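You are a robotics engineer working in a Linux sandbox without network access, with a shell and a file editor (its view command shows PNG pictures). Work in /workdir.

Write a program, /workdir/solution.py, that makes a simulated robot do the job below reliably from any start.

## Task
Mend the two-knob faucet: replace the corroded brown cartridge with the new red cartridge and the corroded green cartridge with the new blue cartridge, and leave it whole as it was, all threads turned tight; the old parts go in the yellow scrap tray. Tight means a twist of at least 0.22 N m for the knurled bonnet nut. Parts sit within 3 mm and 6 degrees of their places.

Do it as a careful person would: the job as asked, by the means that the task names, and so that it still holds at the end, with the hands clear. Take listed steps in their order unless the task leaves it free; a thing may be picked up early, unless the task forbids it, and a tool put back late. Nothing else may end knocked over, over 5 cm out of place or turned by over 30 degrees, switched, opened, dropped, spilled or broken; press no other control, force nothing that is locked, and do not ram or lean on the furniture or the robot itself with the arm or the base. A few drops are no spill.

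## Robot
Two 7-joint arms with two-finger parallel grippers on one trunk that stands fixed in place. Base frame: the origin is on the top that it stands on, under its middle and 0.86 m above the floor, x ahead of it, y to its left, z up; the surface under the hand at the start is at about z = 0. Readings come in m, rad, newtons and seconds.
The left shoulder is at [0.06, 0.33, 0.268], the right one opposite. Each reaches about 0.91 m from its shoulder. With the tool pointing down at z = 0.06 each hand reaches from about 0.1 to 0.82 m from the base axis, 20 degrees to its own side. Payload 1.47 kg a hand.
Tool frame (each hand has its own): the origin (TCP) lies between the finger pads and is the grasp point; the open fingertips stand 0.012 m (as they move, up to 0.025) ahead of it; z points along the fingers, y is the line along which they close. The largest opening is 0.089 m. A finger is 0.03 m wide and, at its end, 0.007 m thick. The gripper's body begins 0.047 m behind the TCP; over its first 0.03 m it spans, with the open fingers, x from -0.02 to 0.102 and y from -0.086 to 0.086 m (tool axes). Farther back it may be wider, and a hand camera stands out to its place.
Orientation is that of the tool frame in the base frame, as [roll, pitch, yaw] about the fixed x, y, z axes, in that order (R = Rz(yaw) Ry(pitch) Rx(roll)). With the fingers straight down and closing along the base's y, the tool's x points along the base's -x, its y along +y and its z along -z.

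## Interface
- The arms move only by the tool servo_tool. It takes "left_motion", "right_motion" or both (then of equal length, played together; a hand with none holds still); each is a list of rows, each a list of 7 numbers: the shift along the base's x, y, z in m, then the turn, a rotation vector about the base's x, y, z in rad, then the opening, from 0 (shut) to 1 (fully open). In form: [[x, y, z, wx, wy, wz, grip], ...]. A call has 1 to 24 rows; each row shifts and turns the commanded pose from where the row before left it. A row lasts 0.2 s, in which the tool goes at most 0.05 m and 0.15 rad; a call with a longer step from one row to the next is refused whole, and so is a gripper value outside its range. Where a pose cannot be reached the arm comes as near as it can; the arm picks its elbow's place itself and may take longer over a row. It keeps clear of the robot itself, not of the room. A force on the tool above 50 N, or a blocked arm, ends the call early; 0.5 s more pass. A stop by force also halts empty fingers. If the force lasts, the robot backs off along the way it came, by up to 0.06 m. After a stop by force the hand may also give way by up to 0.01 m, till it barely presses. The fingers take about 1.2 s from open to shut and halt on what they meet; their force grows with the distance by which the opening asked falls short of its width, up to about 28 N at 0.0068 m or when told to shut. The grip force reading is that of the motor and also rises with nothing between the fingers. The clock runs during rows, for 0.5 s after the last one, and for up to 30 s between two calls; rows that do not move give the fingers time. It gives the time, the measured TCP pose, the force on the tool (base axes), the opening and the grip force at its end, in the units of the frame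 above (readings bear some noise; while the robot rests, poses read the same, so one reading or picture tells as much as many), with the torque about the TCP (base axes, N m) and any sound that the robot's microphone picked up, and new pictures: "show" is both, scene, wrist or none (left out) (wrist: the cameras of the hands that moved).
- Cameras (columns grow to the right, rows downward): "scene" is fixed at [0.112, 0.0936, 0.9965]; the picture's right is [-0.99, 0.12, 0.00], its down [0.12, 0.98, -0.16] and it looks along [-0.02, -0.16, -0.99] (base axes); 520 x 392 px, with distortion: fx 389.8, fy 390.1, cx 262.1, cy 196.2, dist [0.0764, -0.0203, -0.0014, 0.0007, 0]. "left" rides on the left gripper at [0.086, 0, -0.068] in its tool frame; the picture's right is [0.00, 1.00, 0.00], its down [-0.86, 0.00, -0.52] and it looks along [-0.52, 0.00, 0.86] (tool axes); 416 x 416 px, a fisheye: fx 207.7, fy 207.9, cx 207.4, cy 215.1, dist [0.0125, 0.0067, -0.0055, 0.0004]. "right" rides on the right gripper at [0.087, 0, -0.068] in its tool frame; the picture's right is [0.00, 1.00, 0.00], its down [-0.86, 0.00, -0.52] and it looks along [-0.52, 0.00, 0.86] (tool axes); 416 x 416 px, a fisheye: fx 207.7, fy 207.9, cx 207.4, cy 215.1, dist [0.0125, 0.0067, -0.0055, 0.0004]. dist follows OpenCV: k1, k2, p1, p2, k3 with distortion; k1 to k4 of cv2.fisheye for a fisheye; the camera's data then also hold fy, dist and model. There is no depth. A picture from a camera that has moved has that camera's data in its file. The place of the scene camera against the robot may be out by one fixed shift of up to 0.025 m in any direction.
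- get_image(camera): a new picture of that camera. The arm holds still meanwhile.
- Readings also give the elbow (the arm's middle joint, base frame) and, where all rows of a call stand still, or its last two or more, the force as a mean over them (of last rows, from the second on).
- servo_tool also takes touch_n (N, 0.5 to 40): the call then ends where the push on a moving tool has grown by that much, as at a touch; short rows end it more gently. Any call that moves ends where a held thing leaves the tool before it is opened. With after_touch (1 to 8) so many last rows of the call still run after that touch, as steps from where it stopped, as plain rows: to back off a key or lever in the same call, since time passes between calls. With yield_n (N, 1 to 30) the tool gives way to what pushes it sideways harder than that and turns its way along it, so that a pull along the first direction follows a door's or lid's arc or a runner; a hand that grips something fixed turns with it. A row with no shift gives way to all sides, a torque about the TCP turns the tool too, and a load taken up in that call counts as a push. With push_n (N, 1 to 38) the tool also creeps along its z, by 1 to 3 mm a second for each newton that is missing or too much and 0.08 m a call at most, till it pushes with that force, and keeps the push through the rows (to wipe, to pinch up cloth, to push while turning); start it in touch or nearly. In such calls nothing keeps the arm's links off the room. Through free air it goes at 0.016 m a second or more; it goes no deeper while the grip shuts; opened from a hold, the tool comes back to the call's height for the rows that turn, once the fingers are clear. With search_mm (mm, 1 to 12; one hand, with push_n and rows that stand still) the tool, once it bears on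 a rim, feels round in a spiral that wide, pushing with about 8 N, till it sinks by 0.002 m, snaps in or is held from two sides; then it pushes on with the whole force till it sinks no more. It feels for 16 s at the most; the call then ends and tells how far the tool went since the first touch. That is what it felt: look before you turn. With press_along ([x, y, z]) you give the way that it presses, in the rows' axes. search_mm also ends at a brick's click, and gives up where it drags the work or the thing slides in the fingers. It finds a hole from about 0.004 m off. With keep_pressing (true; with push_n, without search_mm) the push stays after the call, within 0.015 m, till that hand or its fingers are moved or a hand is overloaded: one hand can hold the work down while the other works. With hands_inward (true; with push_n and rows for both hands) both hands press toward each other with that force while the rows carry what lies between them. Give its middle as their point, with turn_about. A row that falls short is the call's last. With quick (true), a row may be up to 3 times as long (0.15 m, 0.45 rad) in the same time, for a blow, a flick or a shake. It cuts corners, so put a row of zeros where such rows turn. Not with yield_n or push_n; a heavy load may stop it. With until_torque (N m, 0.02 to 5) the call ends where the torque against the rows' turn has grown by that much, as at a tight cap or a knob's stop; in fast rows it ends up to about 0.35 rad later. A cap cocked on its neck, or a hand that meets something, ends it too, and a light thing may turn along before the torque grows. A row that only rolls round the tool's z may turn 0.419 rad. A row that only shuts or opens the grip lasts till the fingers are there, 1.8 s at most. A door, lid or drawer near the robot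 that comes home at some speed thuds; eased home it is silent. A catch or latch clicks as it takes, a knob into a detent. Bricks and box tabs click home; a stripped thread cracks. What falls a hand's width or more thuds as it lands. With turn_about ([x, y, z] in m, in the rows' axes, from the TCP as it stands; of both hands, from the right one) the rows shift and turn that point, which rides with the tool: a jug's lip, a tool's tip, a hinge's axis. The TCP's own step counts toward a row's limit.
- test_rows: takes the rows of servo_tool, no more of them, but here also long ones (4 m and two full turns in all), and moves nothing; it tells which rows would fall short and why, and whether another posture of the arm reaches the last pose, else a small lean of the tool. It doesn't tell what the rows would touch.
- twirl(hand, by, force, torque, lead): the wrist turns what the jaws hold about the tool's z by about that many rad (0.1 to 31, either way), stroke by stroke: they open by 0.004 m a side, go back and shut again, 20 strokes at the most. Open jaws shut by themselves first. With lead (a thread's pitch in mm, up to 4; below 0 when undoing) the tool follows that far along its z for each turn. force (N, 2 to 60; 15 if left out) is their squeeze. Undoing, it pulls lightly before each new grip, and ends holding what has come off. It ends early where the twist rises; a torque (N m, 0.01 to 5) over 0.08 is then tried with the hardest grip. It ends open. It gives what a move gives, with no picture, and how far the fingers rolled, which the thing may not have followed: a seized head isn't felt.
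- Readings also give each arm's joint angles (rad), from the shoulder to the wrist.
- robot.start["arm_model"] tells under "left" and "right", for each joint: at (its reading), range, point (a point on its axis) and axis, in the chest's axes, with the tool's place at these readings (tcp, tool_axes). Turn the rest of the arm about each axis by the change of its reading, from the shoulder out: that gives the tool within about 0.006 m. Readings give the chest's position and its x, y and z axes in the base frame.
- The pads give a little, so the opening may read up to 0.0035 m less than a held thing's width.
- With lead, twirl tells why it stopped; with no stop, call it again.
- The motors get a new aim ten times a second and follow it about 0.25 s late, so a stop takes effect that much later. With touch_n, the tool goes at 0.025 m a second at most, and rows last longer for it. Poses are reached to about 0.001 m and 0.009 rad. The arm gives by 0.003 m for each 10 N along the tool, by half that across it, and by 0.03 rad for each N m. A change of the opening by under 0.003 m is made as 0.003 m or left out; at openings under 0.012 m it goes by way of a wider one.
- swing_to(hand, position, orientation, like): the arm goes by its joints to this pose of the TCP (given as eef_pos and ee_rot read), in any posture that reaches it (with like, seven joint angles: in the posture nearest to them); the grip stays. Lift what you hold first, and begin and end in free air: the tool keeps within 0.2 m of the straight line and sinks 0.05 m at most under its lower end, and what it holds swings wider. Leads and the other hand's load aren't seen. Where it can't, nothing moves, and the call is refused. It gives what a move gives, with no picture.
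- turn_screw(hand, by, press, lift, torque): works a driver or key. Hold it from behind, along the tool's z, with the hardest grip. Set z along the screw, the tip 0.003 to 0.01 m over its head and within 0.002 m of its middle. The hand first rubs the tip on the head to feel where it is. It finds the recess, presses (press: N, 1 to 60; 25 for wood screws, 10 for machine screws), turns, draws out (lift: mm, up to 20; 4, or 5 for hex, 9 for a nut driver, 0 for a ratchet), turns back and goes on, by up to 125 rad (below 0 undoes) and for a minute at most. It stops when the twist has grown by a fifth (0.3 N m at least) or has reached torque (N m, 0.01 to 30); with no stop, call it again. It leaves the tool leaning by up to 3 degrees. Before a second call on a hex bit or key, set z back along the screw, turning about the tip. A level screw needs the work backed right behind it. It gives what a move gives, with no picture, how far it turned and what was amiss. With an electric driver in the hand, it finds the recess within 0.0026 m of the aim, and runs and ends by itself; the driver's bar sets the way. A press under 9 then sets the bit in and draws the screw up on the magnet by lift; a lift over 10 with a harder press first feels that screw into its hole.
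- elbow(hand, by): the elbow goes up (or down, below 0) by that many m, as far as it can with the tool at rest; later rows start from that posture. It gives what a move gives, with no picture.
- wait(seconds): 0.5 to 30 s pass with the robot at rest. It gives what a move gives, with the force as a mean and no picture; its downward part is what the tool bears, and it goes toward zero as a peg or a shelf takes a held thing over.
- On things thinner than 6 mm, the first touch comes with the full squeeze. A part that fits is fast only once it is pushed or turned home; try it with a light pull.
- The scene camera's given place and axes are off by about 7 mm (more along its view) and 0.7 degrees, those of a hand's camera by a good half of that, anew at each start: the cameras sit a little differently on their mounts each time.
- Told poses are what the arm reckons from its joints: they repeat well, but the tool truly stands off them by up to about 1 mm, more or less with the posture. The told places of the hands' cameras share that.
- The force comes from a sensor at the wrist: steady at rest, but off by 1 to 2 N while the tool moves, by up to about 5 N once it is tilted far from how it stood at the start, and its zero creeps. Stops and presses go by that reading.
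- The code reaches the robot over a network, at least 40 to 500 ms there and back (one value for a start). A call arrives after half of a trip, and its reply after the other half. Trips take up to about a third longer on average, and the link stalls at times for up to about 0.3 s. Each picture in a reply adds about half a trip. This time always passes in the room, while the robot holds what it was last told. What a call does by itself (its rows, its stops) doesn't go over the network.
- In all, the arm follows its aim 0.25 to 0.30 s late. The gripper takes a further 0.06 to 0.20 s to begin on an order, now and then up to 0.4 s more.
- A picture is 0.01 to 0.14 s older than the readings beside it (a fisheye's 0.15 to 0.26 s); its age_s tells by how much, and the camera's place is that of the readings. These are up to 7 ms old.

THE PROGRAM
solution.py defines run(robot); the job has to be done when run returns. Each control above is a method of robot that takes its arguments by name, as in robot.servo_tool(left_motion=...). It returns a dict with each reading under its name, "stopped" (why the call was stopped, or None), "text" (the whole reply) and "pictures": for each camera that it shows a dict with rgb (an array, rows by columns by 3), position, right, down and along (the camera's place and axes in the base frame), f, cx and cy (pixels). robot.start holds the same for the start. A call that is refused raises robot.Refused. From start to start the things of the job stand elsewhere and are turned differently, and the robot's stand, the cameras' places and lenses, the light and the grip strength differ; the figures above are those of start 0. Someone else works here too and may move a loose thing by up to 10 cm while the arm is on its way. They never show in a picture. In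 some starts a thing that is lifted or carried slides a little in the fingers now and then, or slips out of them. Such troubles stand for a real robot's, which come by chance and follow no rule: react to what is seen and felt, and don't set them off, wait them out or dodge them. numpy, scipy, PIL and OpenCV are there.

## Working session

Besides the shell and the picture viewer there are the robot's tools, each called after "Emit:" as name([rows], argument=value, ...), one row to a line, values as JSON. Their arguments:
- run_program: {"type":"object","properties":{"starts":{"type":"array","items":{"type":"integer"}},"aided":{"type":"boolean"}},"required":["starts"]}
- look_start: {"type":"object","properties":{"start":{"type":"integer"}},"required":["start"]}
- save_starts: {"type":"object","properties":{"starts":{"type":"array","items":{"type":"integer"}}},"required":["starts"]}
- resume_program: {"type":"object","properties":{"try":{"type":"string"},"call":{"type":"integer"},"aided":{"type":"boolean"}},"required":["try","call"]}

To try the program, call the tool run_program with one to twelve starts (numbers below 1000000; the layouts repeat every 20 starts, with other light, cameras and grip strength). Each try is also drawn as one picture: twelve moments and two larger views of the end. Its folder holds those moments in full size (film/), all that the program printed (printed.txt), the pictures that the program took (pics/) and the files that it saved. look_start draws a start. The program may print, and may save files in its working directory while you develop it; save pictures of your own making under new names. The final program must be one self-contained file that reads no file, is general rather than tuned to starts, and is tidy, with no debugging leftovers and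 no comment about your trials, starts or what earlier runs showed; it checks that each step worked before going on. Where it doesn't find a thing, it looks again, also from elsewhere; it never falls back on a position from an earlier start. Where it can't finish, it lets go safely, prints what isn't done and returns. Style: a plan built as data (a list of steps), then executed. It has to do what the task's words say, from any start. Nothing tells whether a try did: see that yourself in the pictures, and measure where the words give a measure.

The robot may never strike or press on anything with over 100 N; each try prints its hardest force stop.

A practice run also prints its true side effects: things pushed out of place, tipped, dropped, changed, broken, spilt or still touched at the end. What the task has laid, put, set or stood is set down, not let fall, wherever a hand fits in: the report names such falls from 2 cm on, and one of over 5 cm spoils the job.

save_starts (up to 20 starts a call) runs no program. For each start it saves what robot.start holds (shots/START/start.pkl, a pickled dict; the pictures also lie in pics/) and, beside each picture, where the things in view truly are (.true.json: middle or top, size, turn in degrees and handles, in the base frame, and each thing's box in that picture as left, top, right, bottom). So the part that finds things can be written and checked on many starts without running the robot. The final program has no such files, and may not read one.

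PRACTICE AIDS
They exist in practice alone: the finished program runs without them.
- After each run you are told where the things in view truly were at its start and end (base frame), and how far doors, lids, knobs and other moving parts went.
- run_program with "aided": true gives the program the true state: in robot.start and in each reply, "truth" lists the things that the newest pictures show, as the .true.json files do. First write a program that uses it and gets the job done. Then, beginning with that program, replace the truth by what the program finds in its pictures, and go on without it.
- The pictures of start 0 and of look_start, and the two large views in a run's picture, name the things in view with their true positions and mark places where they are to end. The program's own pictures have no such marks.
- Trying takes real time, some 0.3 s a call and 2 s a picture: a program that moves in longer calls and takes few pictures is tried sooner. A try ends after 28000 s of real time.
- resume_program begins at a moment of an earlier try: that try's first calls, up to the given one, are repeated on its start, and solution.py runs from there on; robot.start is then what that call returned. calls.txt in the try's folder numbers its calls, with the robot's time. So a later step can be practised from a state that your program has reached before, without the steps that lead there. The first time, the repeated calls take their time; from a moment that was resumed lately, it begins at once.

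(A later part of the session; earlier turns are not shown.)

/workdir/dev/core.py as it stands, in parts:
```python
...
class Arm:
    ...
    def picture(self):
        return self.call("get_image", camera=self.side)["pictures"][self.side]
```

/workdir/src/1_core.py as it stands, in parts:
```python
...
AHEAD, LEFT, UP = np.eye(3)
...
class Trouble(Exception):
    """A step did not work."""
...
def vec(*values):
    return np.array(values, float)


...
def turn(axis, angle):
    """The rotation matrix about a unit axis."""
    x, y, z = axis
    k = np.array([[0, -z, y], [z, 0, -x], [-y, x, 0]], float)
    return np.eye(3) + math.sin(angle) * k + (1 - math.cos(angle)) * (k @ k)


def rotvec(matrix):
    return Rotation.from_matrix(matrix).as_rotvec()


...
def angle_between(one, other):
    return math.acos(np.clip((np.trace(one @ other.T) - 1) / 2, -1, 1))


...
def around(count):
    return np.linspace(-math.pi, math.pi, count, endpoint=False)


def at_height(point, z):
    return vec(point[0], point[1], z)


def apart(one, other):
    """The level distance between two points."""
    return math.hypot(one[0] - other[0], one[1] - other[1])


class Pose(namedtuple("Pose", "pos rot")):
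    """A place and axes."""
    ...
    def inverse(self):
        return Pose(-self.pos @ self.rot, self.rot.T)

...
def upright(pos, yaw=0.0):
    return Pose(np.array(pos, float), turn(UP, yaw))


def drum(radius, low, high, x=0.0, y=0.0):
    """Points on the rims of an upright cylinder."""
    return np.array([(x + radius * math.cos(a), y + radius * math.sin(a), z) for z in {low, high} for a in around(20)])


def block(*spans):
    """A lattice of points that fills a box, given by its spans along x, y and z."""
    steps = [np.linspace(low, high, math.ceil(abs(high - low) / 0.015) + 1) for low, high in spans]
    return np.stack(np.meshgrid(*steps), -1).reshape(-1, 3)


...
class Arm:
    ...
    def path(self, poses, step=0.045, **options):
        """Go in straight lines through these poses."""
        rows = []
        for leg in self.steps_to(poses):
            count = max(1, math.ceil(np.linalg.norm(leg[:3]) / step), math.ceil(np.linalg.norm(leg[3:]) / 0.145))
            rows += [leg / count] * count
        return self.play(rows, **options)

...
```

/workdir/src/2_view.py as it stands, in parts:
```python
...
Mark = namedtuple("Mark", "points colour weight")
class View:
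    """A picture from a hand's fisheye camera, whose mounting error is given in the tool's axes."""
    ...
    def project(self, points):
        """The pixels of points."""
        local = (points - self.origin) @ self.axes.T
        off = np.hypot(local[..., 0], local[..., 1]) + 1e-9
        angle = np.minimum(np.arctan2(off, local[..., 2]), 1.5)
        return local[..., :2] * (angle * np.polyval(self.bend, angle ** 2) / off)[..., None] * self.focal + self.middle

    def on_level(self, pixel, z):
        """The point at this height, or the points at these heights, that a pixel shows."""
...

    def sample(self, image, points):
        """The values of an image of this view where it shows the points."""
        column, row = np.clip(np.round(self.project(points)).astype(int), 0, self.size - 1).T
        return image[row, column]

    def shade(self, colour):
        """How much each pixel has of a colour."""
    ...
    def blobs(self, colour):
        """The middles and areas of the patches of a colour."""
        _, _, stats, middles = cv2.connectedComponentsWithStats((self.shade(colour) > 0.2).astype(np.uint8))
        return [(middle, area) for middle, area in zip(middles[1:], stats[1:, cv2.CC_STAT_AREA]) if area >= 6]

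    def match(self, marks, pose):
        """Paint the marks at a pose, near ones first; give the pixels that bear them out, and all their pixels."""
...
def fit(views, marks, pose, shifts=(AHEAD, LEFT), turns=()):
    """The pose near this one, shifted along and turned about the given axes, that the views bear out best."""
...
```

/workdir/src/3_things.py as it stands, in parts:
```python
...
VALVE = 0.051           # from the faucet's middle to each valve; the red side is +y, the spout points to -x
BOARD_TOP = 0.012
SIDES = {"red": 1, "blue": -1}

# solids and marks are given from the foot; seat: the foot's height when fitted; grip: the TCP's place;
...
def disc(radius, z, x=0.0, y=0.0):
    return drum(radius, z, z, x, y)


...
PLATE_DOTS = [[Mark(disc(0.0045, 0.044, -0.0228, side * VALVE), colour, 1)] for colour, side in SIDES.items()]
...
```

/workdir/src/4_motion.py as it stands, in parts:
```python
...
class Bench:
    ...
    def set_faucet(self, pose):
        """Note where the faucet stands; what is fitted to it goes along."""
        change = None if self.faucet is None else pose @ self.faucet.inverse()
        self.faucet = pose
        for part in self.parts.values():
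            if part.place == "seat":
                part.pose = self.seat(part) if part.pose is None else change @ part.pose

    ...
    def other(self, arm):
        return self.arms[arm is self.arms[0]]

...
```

View /workdir/dev/m.png

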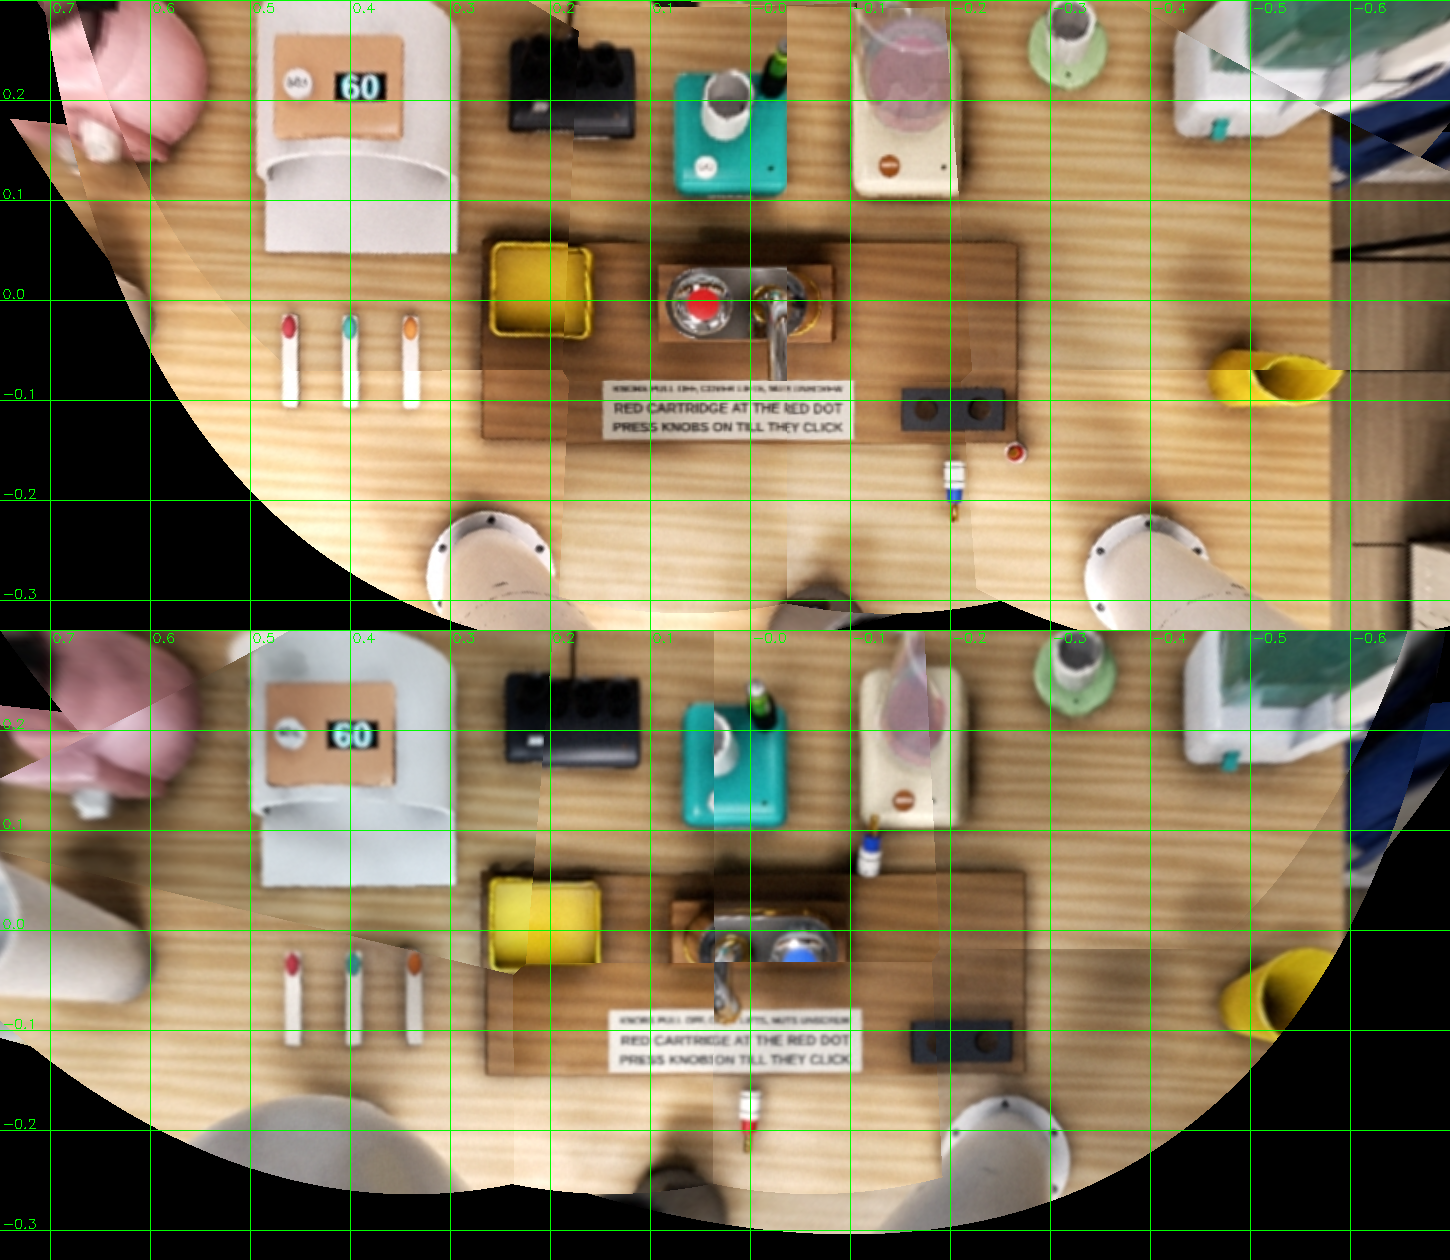

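```bash
cd /workdir/src && cat > 5_find.py <<'E'


# ---------------------------------------------------------------- finding the things

def pair_poses(view, left, right):
    """The level poses that put two marks, which differ only in y, on blobs of their colours."""
    (x, y, z), spacing = left.points.mean(0), left.points[:, 1].mean() - right.points[:, 1].mean()
    return lambda level: [
        upright(at_height(a, level), math.atan2(b[0] - a[0], a[1] - b[1])) @ upright((-x, -y, 0))
        for a in (view.on_level(pixel, level + z) for pixel, _ in view.blobs(left.colour))
        for b in (view.on_level(pixel, level + z) for pixel, _ in view.blobs(right.colour))
        if abs(apart(a, b) - spacing) < 0.008]


def best_views(views, marks, pose, count):
    """The views that bear out the marks at a pose best."""
    return sorted(views, key=lambda view: -view.match(marks, pose)[0])[:count]


def support(views, marks, pose):
    """How well the two best views bear out the marks at a pose."""
    return sum(sorted([0, 0] + [view.quality(marks, pose) for view in views])[-2:]) / 2


def lean(tilt, heading):
    """The axes of a round part whose top leans towards a heading."""
    return turn(UP, heading) @ turn(LEFT, tilt)


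class Finder(Bench):
    """Finds the things in the pictures of the hands' cameras."""

    def landmarks(self):
        """Groups of marks that show where the faucet stands, as it is put together now, in its own axes."""
        if self.parts["cover"].place != "seat":
            return PLATE_DOTS
        groups = []
        for colour, side in SIDES.items():
            if self.parts[f"{colour} knob"].place == "seat":
                groups.append([Mark(disc(0.009, 0.122, 0, side * VALVE), colour, 1)])
            elif self.parts[f"{colour} cartridge"].place == "seat":
                groups.append([Mark(drum(0.0075, 0.089, 0.0935, 0, side * VALVE), colour, 1),
                               Mark(drum(0.004, 0.0935, 0.1115, 0, side * VALVE), colour, 0)])
        return groups

    def sightings(self, view):
        """The landmarks that a view shows near their expected places: where each belongs, and where it is seen."""
        found = []
        for marks in self.landmarks():
            pose = fit([view], marks, self.faucet)
            if view.quality(marks, pose) > 0.35:
                found.append((marks[0].points.mean(0), pose(marks[0].points.mean(0))))
        return found

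    def faucet_in(self, views):
        """The faucet's pose where two of these views agree on it, or None."""
        left, right = (marks[0] for marks in self.landmarks())
        found = [(view, fit([view], [left, right], pose, turns=[UP]))
                 for view in views for pose in pair_poses(view, left, right)(0.0)]
        agreed = [(min(one.quality([left, right], pose), two.quality([left, right], twin)), pose)
                  for one, pose in found for two, twin in found if apart(one.origin, two.origin) > 0.1
                  and apart(pose.pos, twin.pos) < 0.025 and angle_between(pose.rot, twin.rot) < 0.15]
        quality, pose = max(agreed, key=lambda item: item[0], default=(0, None))
        return pose if quality > 0.25 else None

    def calibrate(self, arm, views):
        """Work out how a hand's camera sits and how it tints, and where the faucet is; give the corrected views."""
        seen = [(view, belongs, view.project(point)) for view in views for belongs, point in self.sightings(view)]
        if len(seen) < 8:
            raise Trouble("the knobs' caps are not seen well enough")

        def faucet(x):
            return self.faucet @ upright((x[6], x[7], 0), x[8])

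        def misses(x):
            pixels = [View(view.picture, view.tool, x[:6]).project(faucet(x)(belongs)) - pixel
                      for view, belongs, pixel in seen]
            return np.concatenate([*pixels, 0.3 * x[:3] / 0.003, 0.3 * x[3:6] / 0.005])

        x = least_squares(misses, np.zeros(9), loss="soft_l1", f_scale=0.5, x_scale=0.003).x
        self.set_faucet(faucet(x))
        wood = self.faucet(block((-0.07, -0.045), (-0.24, 0.14), (BOARD_TOP, BOARD_TOP)))
        r, g, b = np.vstack([view.sample(view.picture["rgb"], wood) for view in views]).T + 1.0
        arm.camera_error, arm.camera_gains = x[:6], vec(BOARD_TINT[0] / np.median(r / g), 1, BOARD_TINT[1] / np.median(b / g))
        return [View(view.picture, view.tool, arm.camera_error, arm.camera_gains) for view in views]

    def level_at(self, point):
        """The height of the surface on which something at this place stands."""
        x, y, _ = self.faucet.inverse()(point)
        return BOARD_TOP if -0.14 < x < 0.06 and abs(y) < 0.27 else 0.0

    def clues(self, part, views):
        """Points at which several views show a blob of the part's main colour and about its size."""
        key = part.kind.marks[0]
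        size = np.ptp(key.points, axis=0).max()
        taken = [other.pose(mark.points.mean(0)) for other in self.parts.values() for mark in other.kind.marks
                 if other is not part and other.place and mark.colour == key.colour and mark.weight == 1]
        heights, clues = np.arange(0.004, 0.13, 0.004), []
        for view in views:
            for pixel, area in view.blobs(key.colour):
                line = view.on_level(pixel, heights)
                share = area / (size * view.focal[0] / np.linalg.norm(line[4] - view.origin)) ** 2
                if 0.1 < share < 2.0:
                    votes = sum(np.maximum(other.sample(other.shade(key.colour), line), 0) for other in views)
                    point = line[votes >= 0.85 * votes.max()].mean(0)
                    x, y, _ = self.faucet.inverse()(point)
                    if x < 0.2 and abs(y) < 0.6 and all(np.linalg.norm(point - spot) > 0.012 for spot in taken):
                        clues.append(point)
        found = []
        while clues and len(found) < 6:
            near = np.linalg.norm(np.array(clues)[:, None] - np.array(clues), axis=2) < 0.6 * size
            group = near[near.sum(1).argmax()]
            if group.sum() < 2:
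                break
            found.append(np.median(np.array(clues)[group], axis=0))
            clues = [clue for clue, used in zip(clues, group) if not used]
        return found

    def settle(self, part, views, pose):
        """Refit a round part as standing or lying on the surface, where it nearly does."""
        marks, axis = part.kind.marks, pose.rot[:, 2]
        level, radius = self.level_at(pose.pos), part.points[:, 0].max()
        if pose.tilt < 0.35:
            height = level if abs(pose.pos[2] - level) < 0.007 else pose.pos[2]
            return fit(views, marks, upright(at_height(pose(marks[0].points.mean(0)), height)))
        if pose.tilt > 1.35 and abs(pose((0, 0, 0.015))[2] - level - radius) < 0.006:
            lying = Pose(at_height(pose.pos, level + radius), lean(math.pi / 2, math.atan2(axis[1], axis[0])))
            return fit(views, marks, lying, turns=[UP])
        return pose

    def poses_for(self, part, views):
        """Poses of a part that the views suggest."""
        marks, middle = part.kind.marks, part.kind.marks[0].points.mean(0)
        if part.kind.name == "cover":
            rough = [pose for view in views for pair in (marks[:2], marks[2:]) for level in (0.0, BOARD_TOP, 0.044)
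                     for pose in pair_poses(view, *pair)(level)]
            rough.sort(key=lambda pose: -support(views, marks, pose))
            return [fit(best_views(views, marks, pose, 4), marks, pose, turns=[UP]) for pose in rough[:4]]
        poses = []
        for point in self.clues(part, views):
            near = sorted([view for view in views if view.shows(point)],
                          key=lambda view: np.linalg.norm(view.origin - point))[:5]
            if part.kind.name == "tray":
                rough = [upright(at_height(point, self.level_at(point)), yaw / 2) for yaw in around(6)]
            else:
                rots = [np.eye(3)] + [lean(tilt, heading) for tilt in (0.85, math.pi / 2) for heading in around(12)]
                rough = [Pose(point - rot @ middle, rot) for rot in rots]
            pose = max(rough, key=lambda pose: sum(max(0, view.match(marks, pose)[0]) for view in near))
            near = [view for view in near if view.quality(marks, pose) > -0.2]
            if len(near) < 2:
                continue
            if part.kind.name == "tray":
                poses.append(fit(near, marks, fit(near, marks, pose, 4 * np.eye(3)[:2], [3 * UP]), turns=[UP]))
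            else:
                poses.append(self.settle(part, near, fit(near, marks, pose, np.eye(3), pose.rot.T[:2])))
        return poses
E
python3 - <<'E'
s=open('/workdir/src/2_view.py').read()
s=s.replace('''    def sample(self, image''','''    def shows(self, points):
        """Whether points lie in the clear part of the picture, ahead of the fingers."""
        pixels = self.project(points)
        return (np.linalg.norm(pixels - self.middle, axis=-1) < 195) & (pixels[..., 1] < self.middle[1] + 80)

    def sample(self, image''')
s=s.replace('''column, row = np.clip(np.round(self.project(points)).astype(int), 0, self.size - 1).T
        return image[row, column]''','''pixels = np.clip(np.round(self.project(points)).astype(int), 0, self.size - 1)
        return image[pixels[..., 1], pixels[..., 0]]''')
open('/workdir/src/2_view.py','w').write(s)
s=open('/workdir/src/3_things.py').read()
s=s.replace("BOARD_TOP = 0.012\n","BOARD_TOP = 0.012\nBOARD_TINT = 1.418, 0.553       # the board's red and blue against its green, in white light\n")
open('/workdir/src/3_things.py','w').write(s)
E
cat > /workdir/dev/ol.py <<'E'
import pickle,time,json,glob,os,sys
for f in sorted(glob.glob('/workdir/src/[1-5]_*.py')): exec(compile(open(f).read(),f,'exec'))
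np.set_printoptions(precision=4,suppress=True,linewidth=200,legacy='1.25')
class Fake:
    Refused=RuntimeError
    def __init__(s,n): s.start=pickle.load(open(f'/workdir/shots/{n%20}/start.pkl','rb'))
def load(run,cls=None):
    n=int(run.split('start')[-1]); D=pickle.load(open(f'/workdir/runs/{run}/views.pkl','rb')); T=D['truth']
    b=(cls or Finder)(Fake(n)); V=D['views']
    vs=[View(d['pic'],d['rot']) for d in V]
    p=b.faucet_in(vs[:2]) or b.faucet_in(vs[:2]+vs[-4:]); b.set_faucet(p); out=[]; b.est=[]
    for arm in b.arms[::-1]:
        out+=b.calibrate(arm,[v for v,d in zip(vs,V) if d['tag']=='cal' and d['side']==arm.side]); b.est.append(b.faucet)
    for d in V:
        if d['tag']=='sweep':
            a=b.arms[d['side']=='left']; out.append(View(d['pic'],d['rot'],a.camera_error,a.camera_gains))
    return b,out,T
RUNS=['015_start0','015_start4']+[os.path.basename(r) for r in sorted(glob.glob('/workdir/runs/016_*'))]
E
cat > /tmp/t3.py <<'E'
exec(open('/workdir/dev/ol.py').read())
for run in RUNS:
    t0=time.time(); b,views,T=load(run); F=vec(*T['faucet body']['centre'])
    print(run,'faucet err',[np.round((p.pos-F)[:2]*1000,1) for p in b.est],[round(rotvec(p.rot)[2],3) for p in b.est],'gains',[np.round(a.camera_gains,2) for a in b.arms],'cam',np.round(b.arms[0].camera_error*1000,1),round(time.time()-t0,1))
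    for name,tn,h in (('red cartridge','new red cartridge',0.03),('blue cartridge','new blue cartridge',0.03),('tray','yellow scrap tray',0.011)):
        t0=time.time(); part=b.parts[name]; ps=sorted([(support(views,part.kind.marks,p),i,p) for i,p in enumerate(b.poses_for(part,views))],reverse=True)
        if not ps: print('   ',name,'NONE'); continue
        q,_,p=ps[0]; t=T.get(tn,{'centre':[0,0,0]})
        print('   ',name,'q %.2f'%q,'err',np.round((p((0,0,h))-t['centre'])*1000,1),'tilt %.0f'%math.degrees(p.tilt),t.get('tilt'),'head %.0f'%math.degrees(math.atan2(p.rot[1,2],p.rot[0,2]) if p.tilt>0.1 else rotvec(p.rot)[2]),t.get('yaw'),'others',[round(x[0],2) for x in ps[1:]],round(time.time()-t0,1))
E
python3 /tmp/t3.py 2>&1 | sed 's/array//g'
```

```text
015_start0 faucet err [([-0.3, -1.3]), ([0.2, 0.6])] [-0.017, -0.014] gains [([1.01, 1.  , 0.89]), ([1.04, 1.  , 0.88])] cam [-5.   5.   0.1  1.7  6.8 11.9] 0.6
    red cartridge q 0.41 err [-1.7 -0.4  0. ] tilt 90 90 head 178 -89.0 others [] 1.0
    blue cartridge q 0.37 err [ -6.3   1.  -23. ] tilt 88 0 head -179 150.0 others [] 0.5
    tray q 0.71 err [2.5 0.3 0. ] tilt 0 0 head -1 -90.0 others [] 0.6
015_start4 faucet err [([ 1.1, -0.9]), ([0.3, 0.1])] [-0.009, -0.022] gains [([1.03, 1.  , 0.87]), ([1.03, 1.  , 0.87])] cam [-4.2  2.8 -1.   9.4  4.6 17.3] 0.7
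    red cartridge q 0.49 err [-1.3 -0.8  1. ] tilt 47 50 head -1 -87.0 others [0.12] 1.1
    blue cartridge q 0.77 err [ 369.7 -402.6    9.3] tilt 117 90 head -144 -89.0 others [0.37] 0.9
    tray q 0.75 err [2.9 0.1 0. ] tilt 0 0 head -1 -90.0 others [] 0.6
016_start21 faucet err [([ 1.2, -0.7]), ([0.1, 0.1])] [-0.018, -0.013] gains [([0.95, 1.  , 0.91]), ([0.98, 1.  , 0.87])] cam [-3.6  0.9 -7.6  4.4  2.5 16.1] 0.7
    red cartridge q 0.27 err [118.4 732.8 -31.8] tilt 98 0 head 5 -44.0 others [] 1.0
    blue cartridge q 0.78 err [ 328.  -290.8  121.5] tilt 70 90 head -106 90.0 others [0.51] 1.0
    tray q 0.53 err [4.1 0.1 0. ] tilt 0 0 head -1 -90.0 others [] 0.6
016_start22 faucet err [([ 0.4, -0.9]), ([1. , 0.5])] [-0.012, -0.022] gains [([1.04, 1.  , 0.88]), ([1.07, 1.  , 0.84])] cam [-6.6  4.5  5.5 10.8 -2.5  6. ] 0.7
    red cartridge q 0.26 err [-2.7  1.4  2. ] tilt 0 0 head 0 151.0 others [] 1.1
    blue cartridge NONE
    tray q 0.54 err [3.  0.9 0. ] tilt 0 0 head -98 -7.0 others [] 0.6
016_start25 faucet err [([0.1, 0.9]), ([-0.4, -0.8])] [-0.005, -0.016] gains [([1.05, 1.  , 0.9 ]), ([1.06, 1.  , 0.88])] cam [-1.7  2.  -0.7  6.1  5.8 15.9] 0.7
    red cartridge q 0.50 err [-2.9  0.5  0. ] tilt 90 90 head -81 8.0 others [] 0.9
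    blue cartridge q 0.83 err [ 199.8 -324.    82.4] tilt 78 0 head -125 -144.0 others [0.48] 1.0
    tray q 0.61 err [-0.3  1.3  0. ] tilt 0 0 head -85 6.0 others [] 0.6
016_start27 faucet err [([ 1.4, -0.1]), ([-0.7, -1.3])] [-0.02, -0.011] gains [([1.04, 1.  , 0.84]), ([1.1 , 1.  , 0.81])] cam [-4.8  5.4 -1.4  6.6  3.3 15.6] 0.6
    red cartridge q 0.21 err [1.9 0.3 0. ] tilt 90 90 head 177 86.0 others [] 0.8
    blue cartridge q 0.51 err [   9.2 -326.5  101.9] tilt 109 51 head -140 107.0 others [0.39] 0.7
    tray q 0.71 err [2.  1.2 0. ] tilt 0 0 head -0 -90.0 others [] 0.5
016_start29 faucet err [([ 2. , -0.4]), ([0.9, 0.1])] [-0.022, -0.015] gains [([1.08, 1.  , 0.84]), ([1.07, 1.  , 0.84])] cam [-2.5  7.  -5.1  7.8 -0.6  2. ] 0.7
    red cartridge q 0.28 err [ 3.5 -7.7 -9.7] tilt 120 0 head 115 24.0 others [] 1.3
    blue cartridge q 0.71 err [ 327.8 -431.6   86.4] tilt 105 90 head -112 -94.0 others [0.4] 1.2
    tray q 0.54 err [4.4 1.2 0. ] tilt 0 0 head -1 -90.0 others [] 0.7
016_start32 faucet err [([-0.2,  0.7]), ([ 1.5, -1.1])] [-0.004, -0.01] gains [([1.05, 1.  , 0.82]), ([1.05, 1.  , 0.83])] cam [-3.2  6.  -4.   4.4  5.7  6.1] 0.7
    red cartridge q 0.37 err [1.3 0.6 0. ] tilt 90 90 head 179 89.0 others [] 1.1
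    blue cartridge q 0.65 err [ 213.6 -372.7   53.6] tilt 99 0 head -124 142.0 others [0.32] 0.9
    tray q 0.55 err [1.8 1.4 0. ] tilt 0 0 head -0 -90.0 others [] 0.7
016_start34 faucet err [([ 0.3, -0.7]), ([-0.2, -0.3])] [0.002, -0.002] gains [([1.04, 1.  , 0.87]), ([1.04, 1.  , 0.88])] cam [-2.1  1.6 -3.6 -7.   9.5  1.1] 0.7
    red cartridge q 0.41 err [-12.4 -10.7  15.6] tilt 112 0 head 29 24.0 others [0.1] 1.2
    blue cartridge q 0.69 err [ 163.6 -393.1   16.8] tilt 97 0 head -167 -36.0 others [0.42] 0.9
    tray q 0.64 err [-0.3  0.1  0. ] tilt 0 0 head -80 9.0 others [] 0.6
016_start36 faucet err [([ 1. , -0.1]), ([-0. ,  0.7])] [-0.002, -0.006] gains [([1.07, 1.  , 0.83]), ([1.05, 1.  , 0.82])] cam [ 3.8  2.7 -0.3  5.4 13.1  4.8] 0.7
    red cartridge q 0.29 err [0.8 2.2 0. ] tilt 90 90 head -180 -91.0 others [] 1.0
    blue cartridge q 0.38 err [ 0. -0. -0.] tilt 0 0 head 0 -78.0 others [] 0.6
    tray q 0.18 err [ 1.8 23.1  0. ] tilt 0 0 head -1 -90.0 others [] 0.5
016_start37 faucet err [([0.9, 0.7]), ([-0.4, -0.1])] [-0.016, -0.015] gains [([1.03, 1.  , 0.83]), ([1.01, 1.  , 0.87])] cam [-1.   4.2 -0.5  5.2 -3.4 14.7] 0.7
    red cartridge q 0.13 err [0.2 3.3 0. ] tilt 0 0 head 0 24.0 others [] 0.9
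    blue cartridge q 0.79 err [ 145.3 -355.4    0.7] tilt 100 0 head -133 -127.0 others [0.4] 1.0
    tray q 0.37 err [3.9 1.2 0. ] tilt 0 0 head -1 -90.0 others [] 0.6
016_start39 faucet err [([ 0.6, -0.1]), ([-0.2, -0.8])] [0.003, 0.004] gains [([1.06, 1.  , 0.86]), ([1.09, 1.  , 0.82])] cam [-2.1 -3.5 -4.6 -6.1 17.6  0. ] 1.1
    red cartridge q 0.40 err [-0.1 -0.  -0. ] tilt 0 0 head 0 150.0 others [0.09] 1.2
    blue cartridge q 0.69 err [  71.2 -442.    78.9] tilt 81 0 head -122 -156.0 others [0.41] 1.0
    tray q 0.40 err [0.8 2.1 0. ] tilt 0 0 head 0 -90.0 others [] 0.6
```

```bash
cd /workdir && python3 - <<'E'
s=open('dev/ol.py').read()
s=s.replace("if d['tag']=='cal' and d['side']==arm.side","if d['tag'] in ('cal','sweep','start') and d['side']==arm.side")
a=s.index("    for d in V:\n        if d['tag']=='sweep'"); b=s.index("    return b,out,T")
s=s[:a]+s[b:]
s+='''
def overlay(view,marks,pose,half=30,z=5,line=True):
    c=np.round(view.project(pose(marks[0].points.mean(0)))).astype(int); M=np.array([[z,0,-(c[0]-half)*z+0.],[0,z,-(c[1]-half)*z]])
    im=cv2.warpAffine(np.clip(view.picture['rgb']*view.gains,0,255).astype(np.uint8),M,(2*half*z,)*2,flags=cv2.INTER_CUBIC)[:,:,::-1].copy()
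    for m in marks:
        if m.weight>=0 and line: cv2.polylines(im,[cv2.convexHull(np.round(view.project(pose(m.points))*z+M[:,2]).astype(np.int32))],True,(0,255,0),1)
    cv2.putText(im,'%.2f'%view.quality(marks,pose),(2,12),0,0.45,(255,255,0),1)
    return im
def sheet(ims,cols):
    while len(ims)%cols: ims.append(np.zeros_like(ims[0]))
    cv2.imwrite('/workdir/dev/m.png',np.vstack([np.hstack(ims[i:i+cols]) for i in range(0,len(ims),cols)]))
'''
open('dev/ol.py','w').write(s)
E
cat > /tmp/t4.py <<'E'
exec(open('/workdir/dev/ol.py').read())
ims=[]
for run in RUNS:
    t0=time.time(); b,views,T=load(run); F=vec(*T['faucet body']['centre'])
    r=[]
    for v in views:
        for bel,pt in b.sightings(v): r.append((pt-F*[1,1,0]-bel)[:2]*1000)
    print(run,'faucet err',[np.round((p.pos-F)[:2]*1000,1) for p in b.est],[round(rotvec(p.rot)[2],3) for p in b.est],'cam',np.round(b.arms[0].camera_error*1000,1),np.round(b.arms[1].camera_error*1000,1),len(r),np.round(np.median(np.abs(r),0),2))
    for name in ('red cartridge','blue cartridge'):
        t=T['new '+name]
        if t['tilt']==0 and len(ims)<24:
            p=upright(vec(*t['centre'])-[0,0,0.03]); part=b.parts[name]
            for v in sorted([v for v in views if v.shows(p.pos)],key=lambda v:np.linalg.norm(v.origin-p.pos))[:3]: ims.append(overlay(v,part.kind.marks,p,26,5))
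sheet(ims,6)
E
python3 /tmp/t4.py 2>&1 | sed 's/array//g'
```

```text
015_start0 faucet err [([-0.4, -1.3]), ([0.1, 0.5])] [0.001, -0.001] cam [-5.   3.1 -0.5 -0.2  9.3 -1.5] [ 0.6 -0.7 -3.4 -1.3  0.4  0.4] 42 [0.61 1.08]
015_start4 faucet err [([ 1.2, -1. ]), ([0.5, 0.1])] [0.001, 0.005] cam [-4.1 -0.8 -0.9  3.5  3.9 -4.1] [ 2.4  4.7 -6.4 -0.3  0.5  0.7] 44 [1.02 0.97]
016_start21 faucet err [([ 1.2, -0.6]), ([0.2, 0.1])] [-0.004, -0.0] cam [-4.1 -1.4 -7.4  0.3  3.8  2.2] [-3.1  0.8 -3.7  2.6  8.2 -4.7] 43 [0.97 0.69]
016_start22 faucet err [([ 0.5, -1. ]), ([1.4, 0.6])] [-0.003, 0.001] cam [ -6.4   1.7   5.5   7.5  -3.  -14.3] [-1.4  1.7 -4.3  2.6  2.4 -1.5] 45 [1.32 1.06]
016_start25 faucet err [([0.1, 0.9]), ([-0.4, -0.6])] [-0.004, 0.002] cam [-1.6 -0.9 -0.6  1.7  5.2 -1.1] [  2.1   0.2 -13.3  -1.9  -4.5  -2.1] 43 [0.47 0.76]
016_start27 faucet err [([ 1.3, -0.1]), ([-0.7, -1.6])] [-0.013, 0.001] cam [-3.8  2.9 -1.3  1.3  0.2  1.8] [-1.5  1.5 -1.8  7.   1.6  8. ] 42 [0.81 1.34]
016_start29 faucet err [([ 1.9, -0.3]), ([0.8, 0.1])] [-0.007, -0.003] cam [-2.4  5.  -4.9  3.5 -0.7 -9.8] [-4.5  5.4  3.9  6.7  1.2  6.5] 44 [1.36 0.78]
016_start32 faucet err [([-0.2,  0.7]), ([ 1.4, -1.1])] [-0.002, 0.0] cam [-2.6  5.1 -3.8  3.7  3.6 -0.6] [-2.3 -0.2 -2.  -2.3  6.5  2.2] 44 [1.25 0.89]
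016_start34 faucet err [([ 0.3, -0.8]), ([-0. , -0.4])] [-0.003, 0.0] cam [-1.5  3.5 -3.8  1.8  8.2  4.6] [ 0.5  1.2 -2.  -1.1  0.4  3.3] 36 [0.4  1.32]
016_start36 faucet err [([ 0.9, -0.2]), ([0.1, 0.7])] [-0.003, 0.002] cam [ 4.1  1.5 -0.3  5.  12.2 -4.4] [ 1.2  4.8 -3.8  3.1  3.3  3.8] 45 [0.98 1.05]
016_start37 faucet err [([0.8, 0.6]), ([0.1, 0.2])] [-0.004, 0.003] cam [-1.1  2.1 -1.4  3.8 -0.2 -1.7] [ 1.4  2.8 -5.5 -1.8 -1.8  5.6] 41 [0.8 1. ]
016_start39 faucet err [([ 0.5, -0.1]), ([-0.5, -0.5])] [0.003, 0.003] cam [-1.2 -2.9 -2.9 -1.2 10.3  0.3] [-1.   0.6 -8.8 -4.6  8.  -0.7] 33 [0.75 0.95]
```

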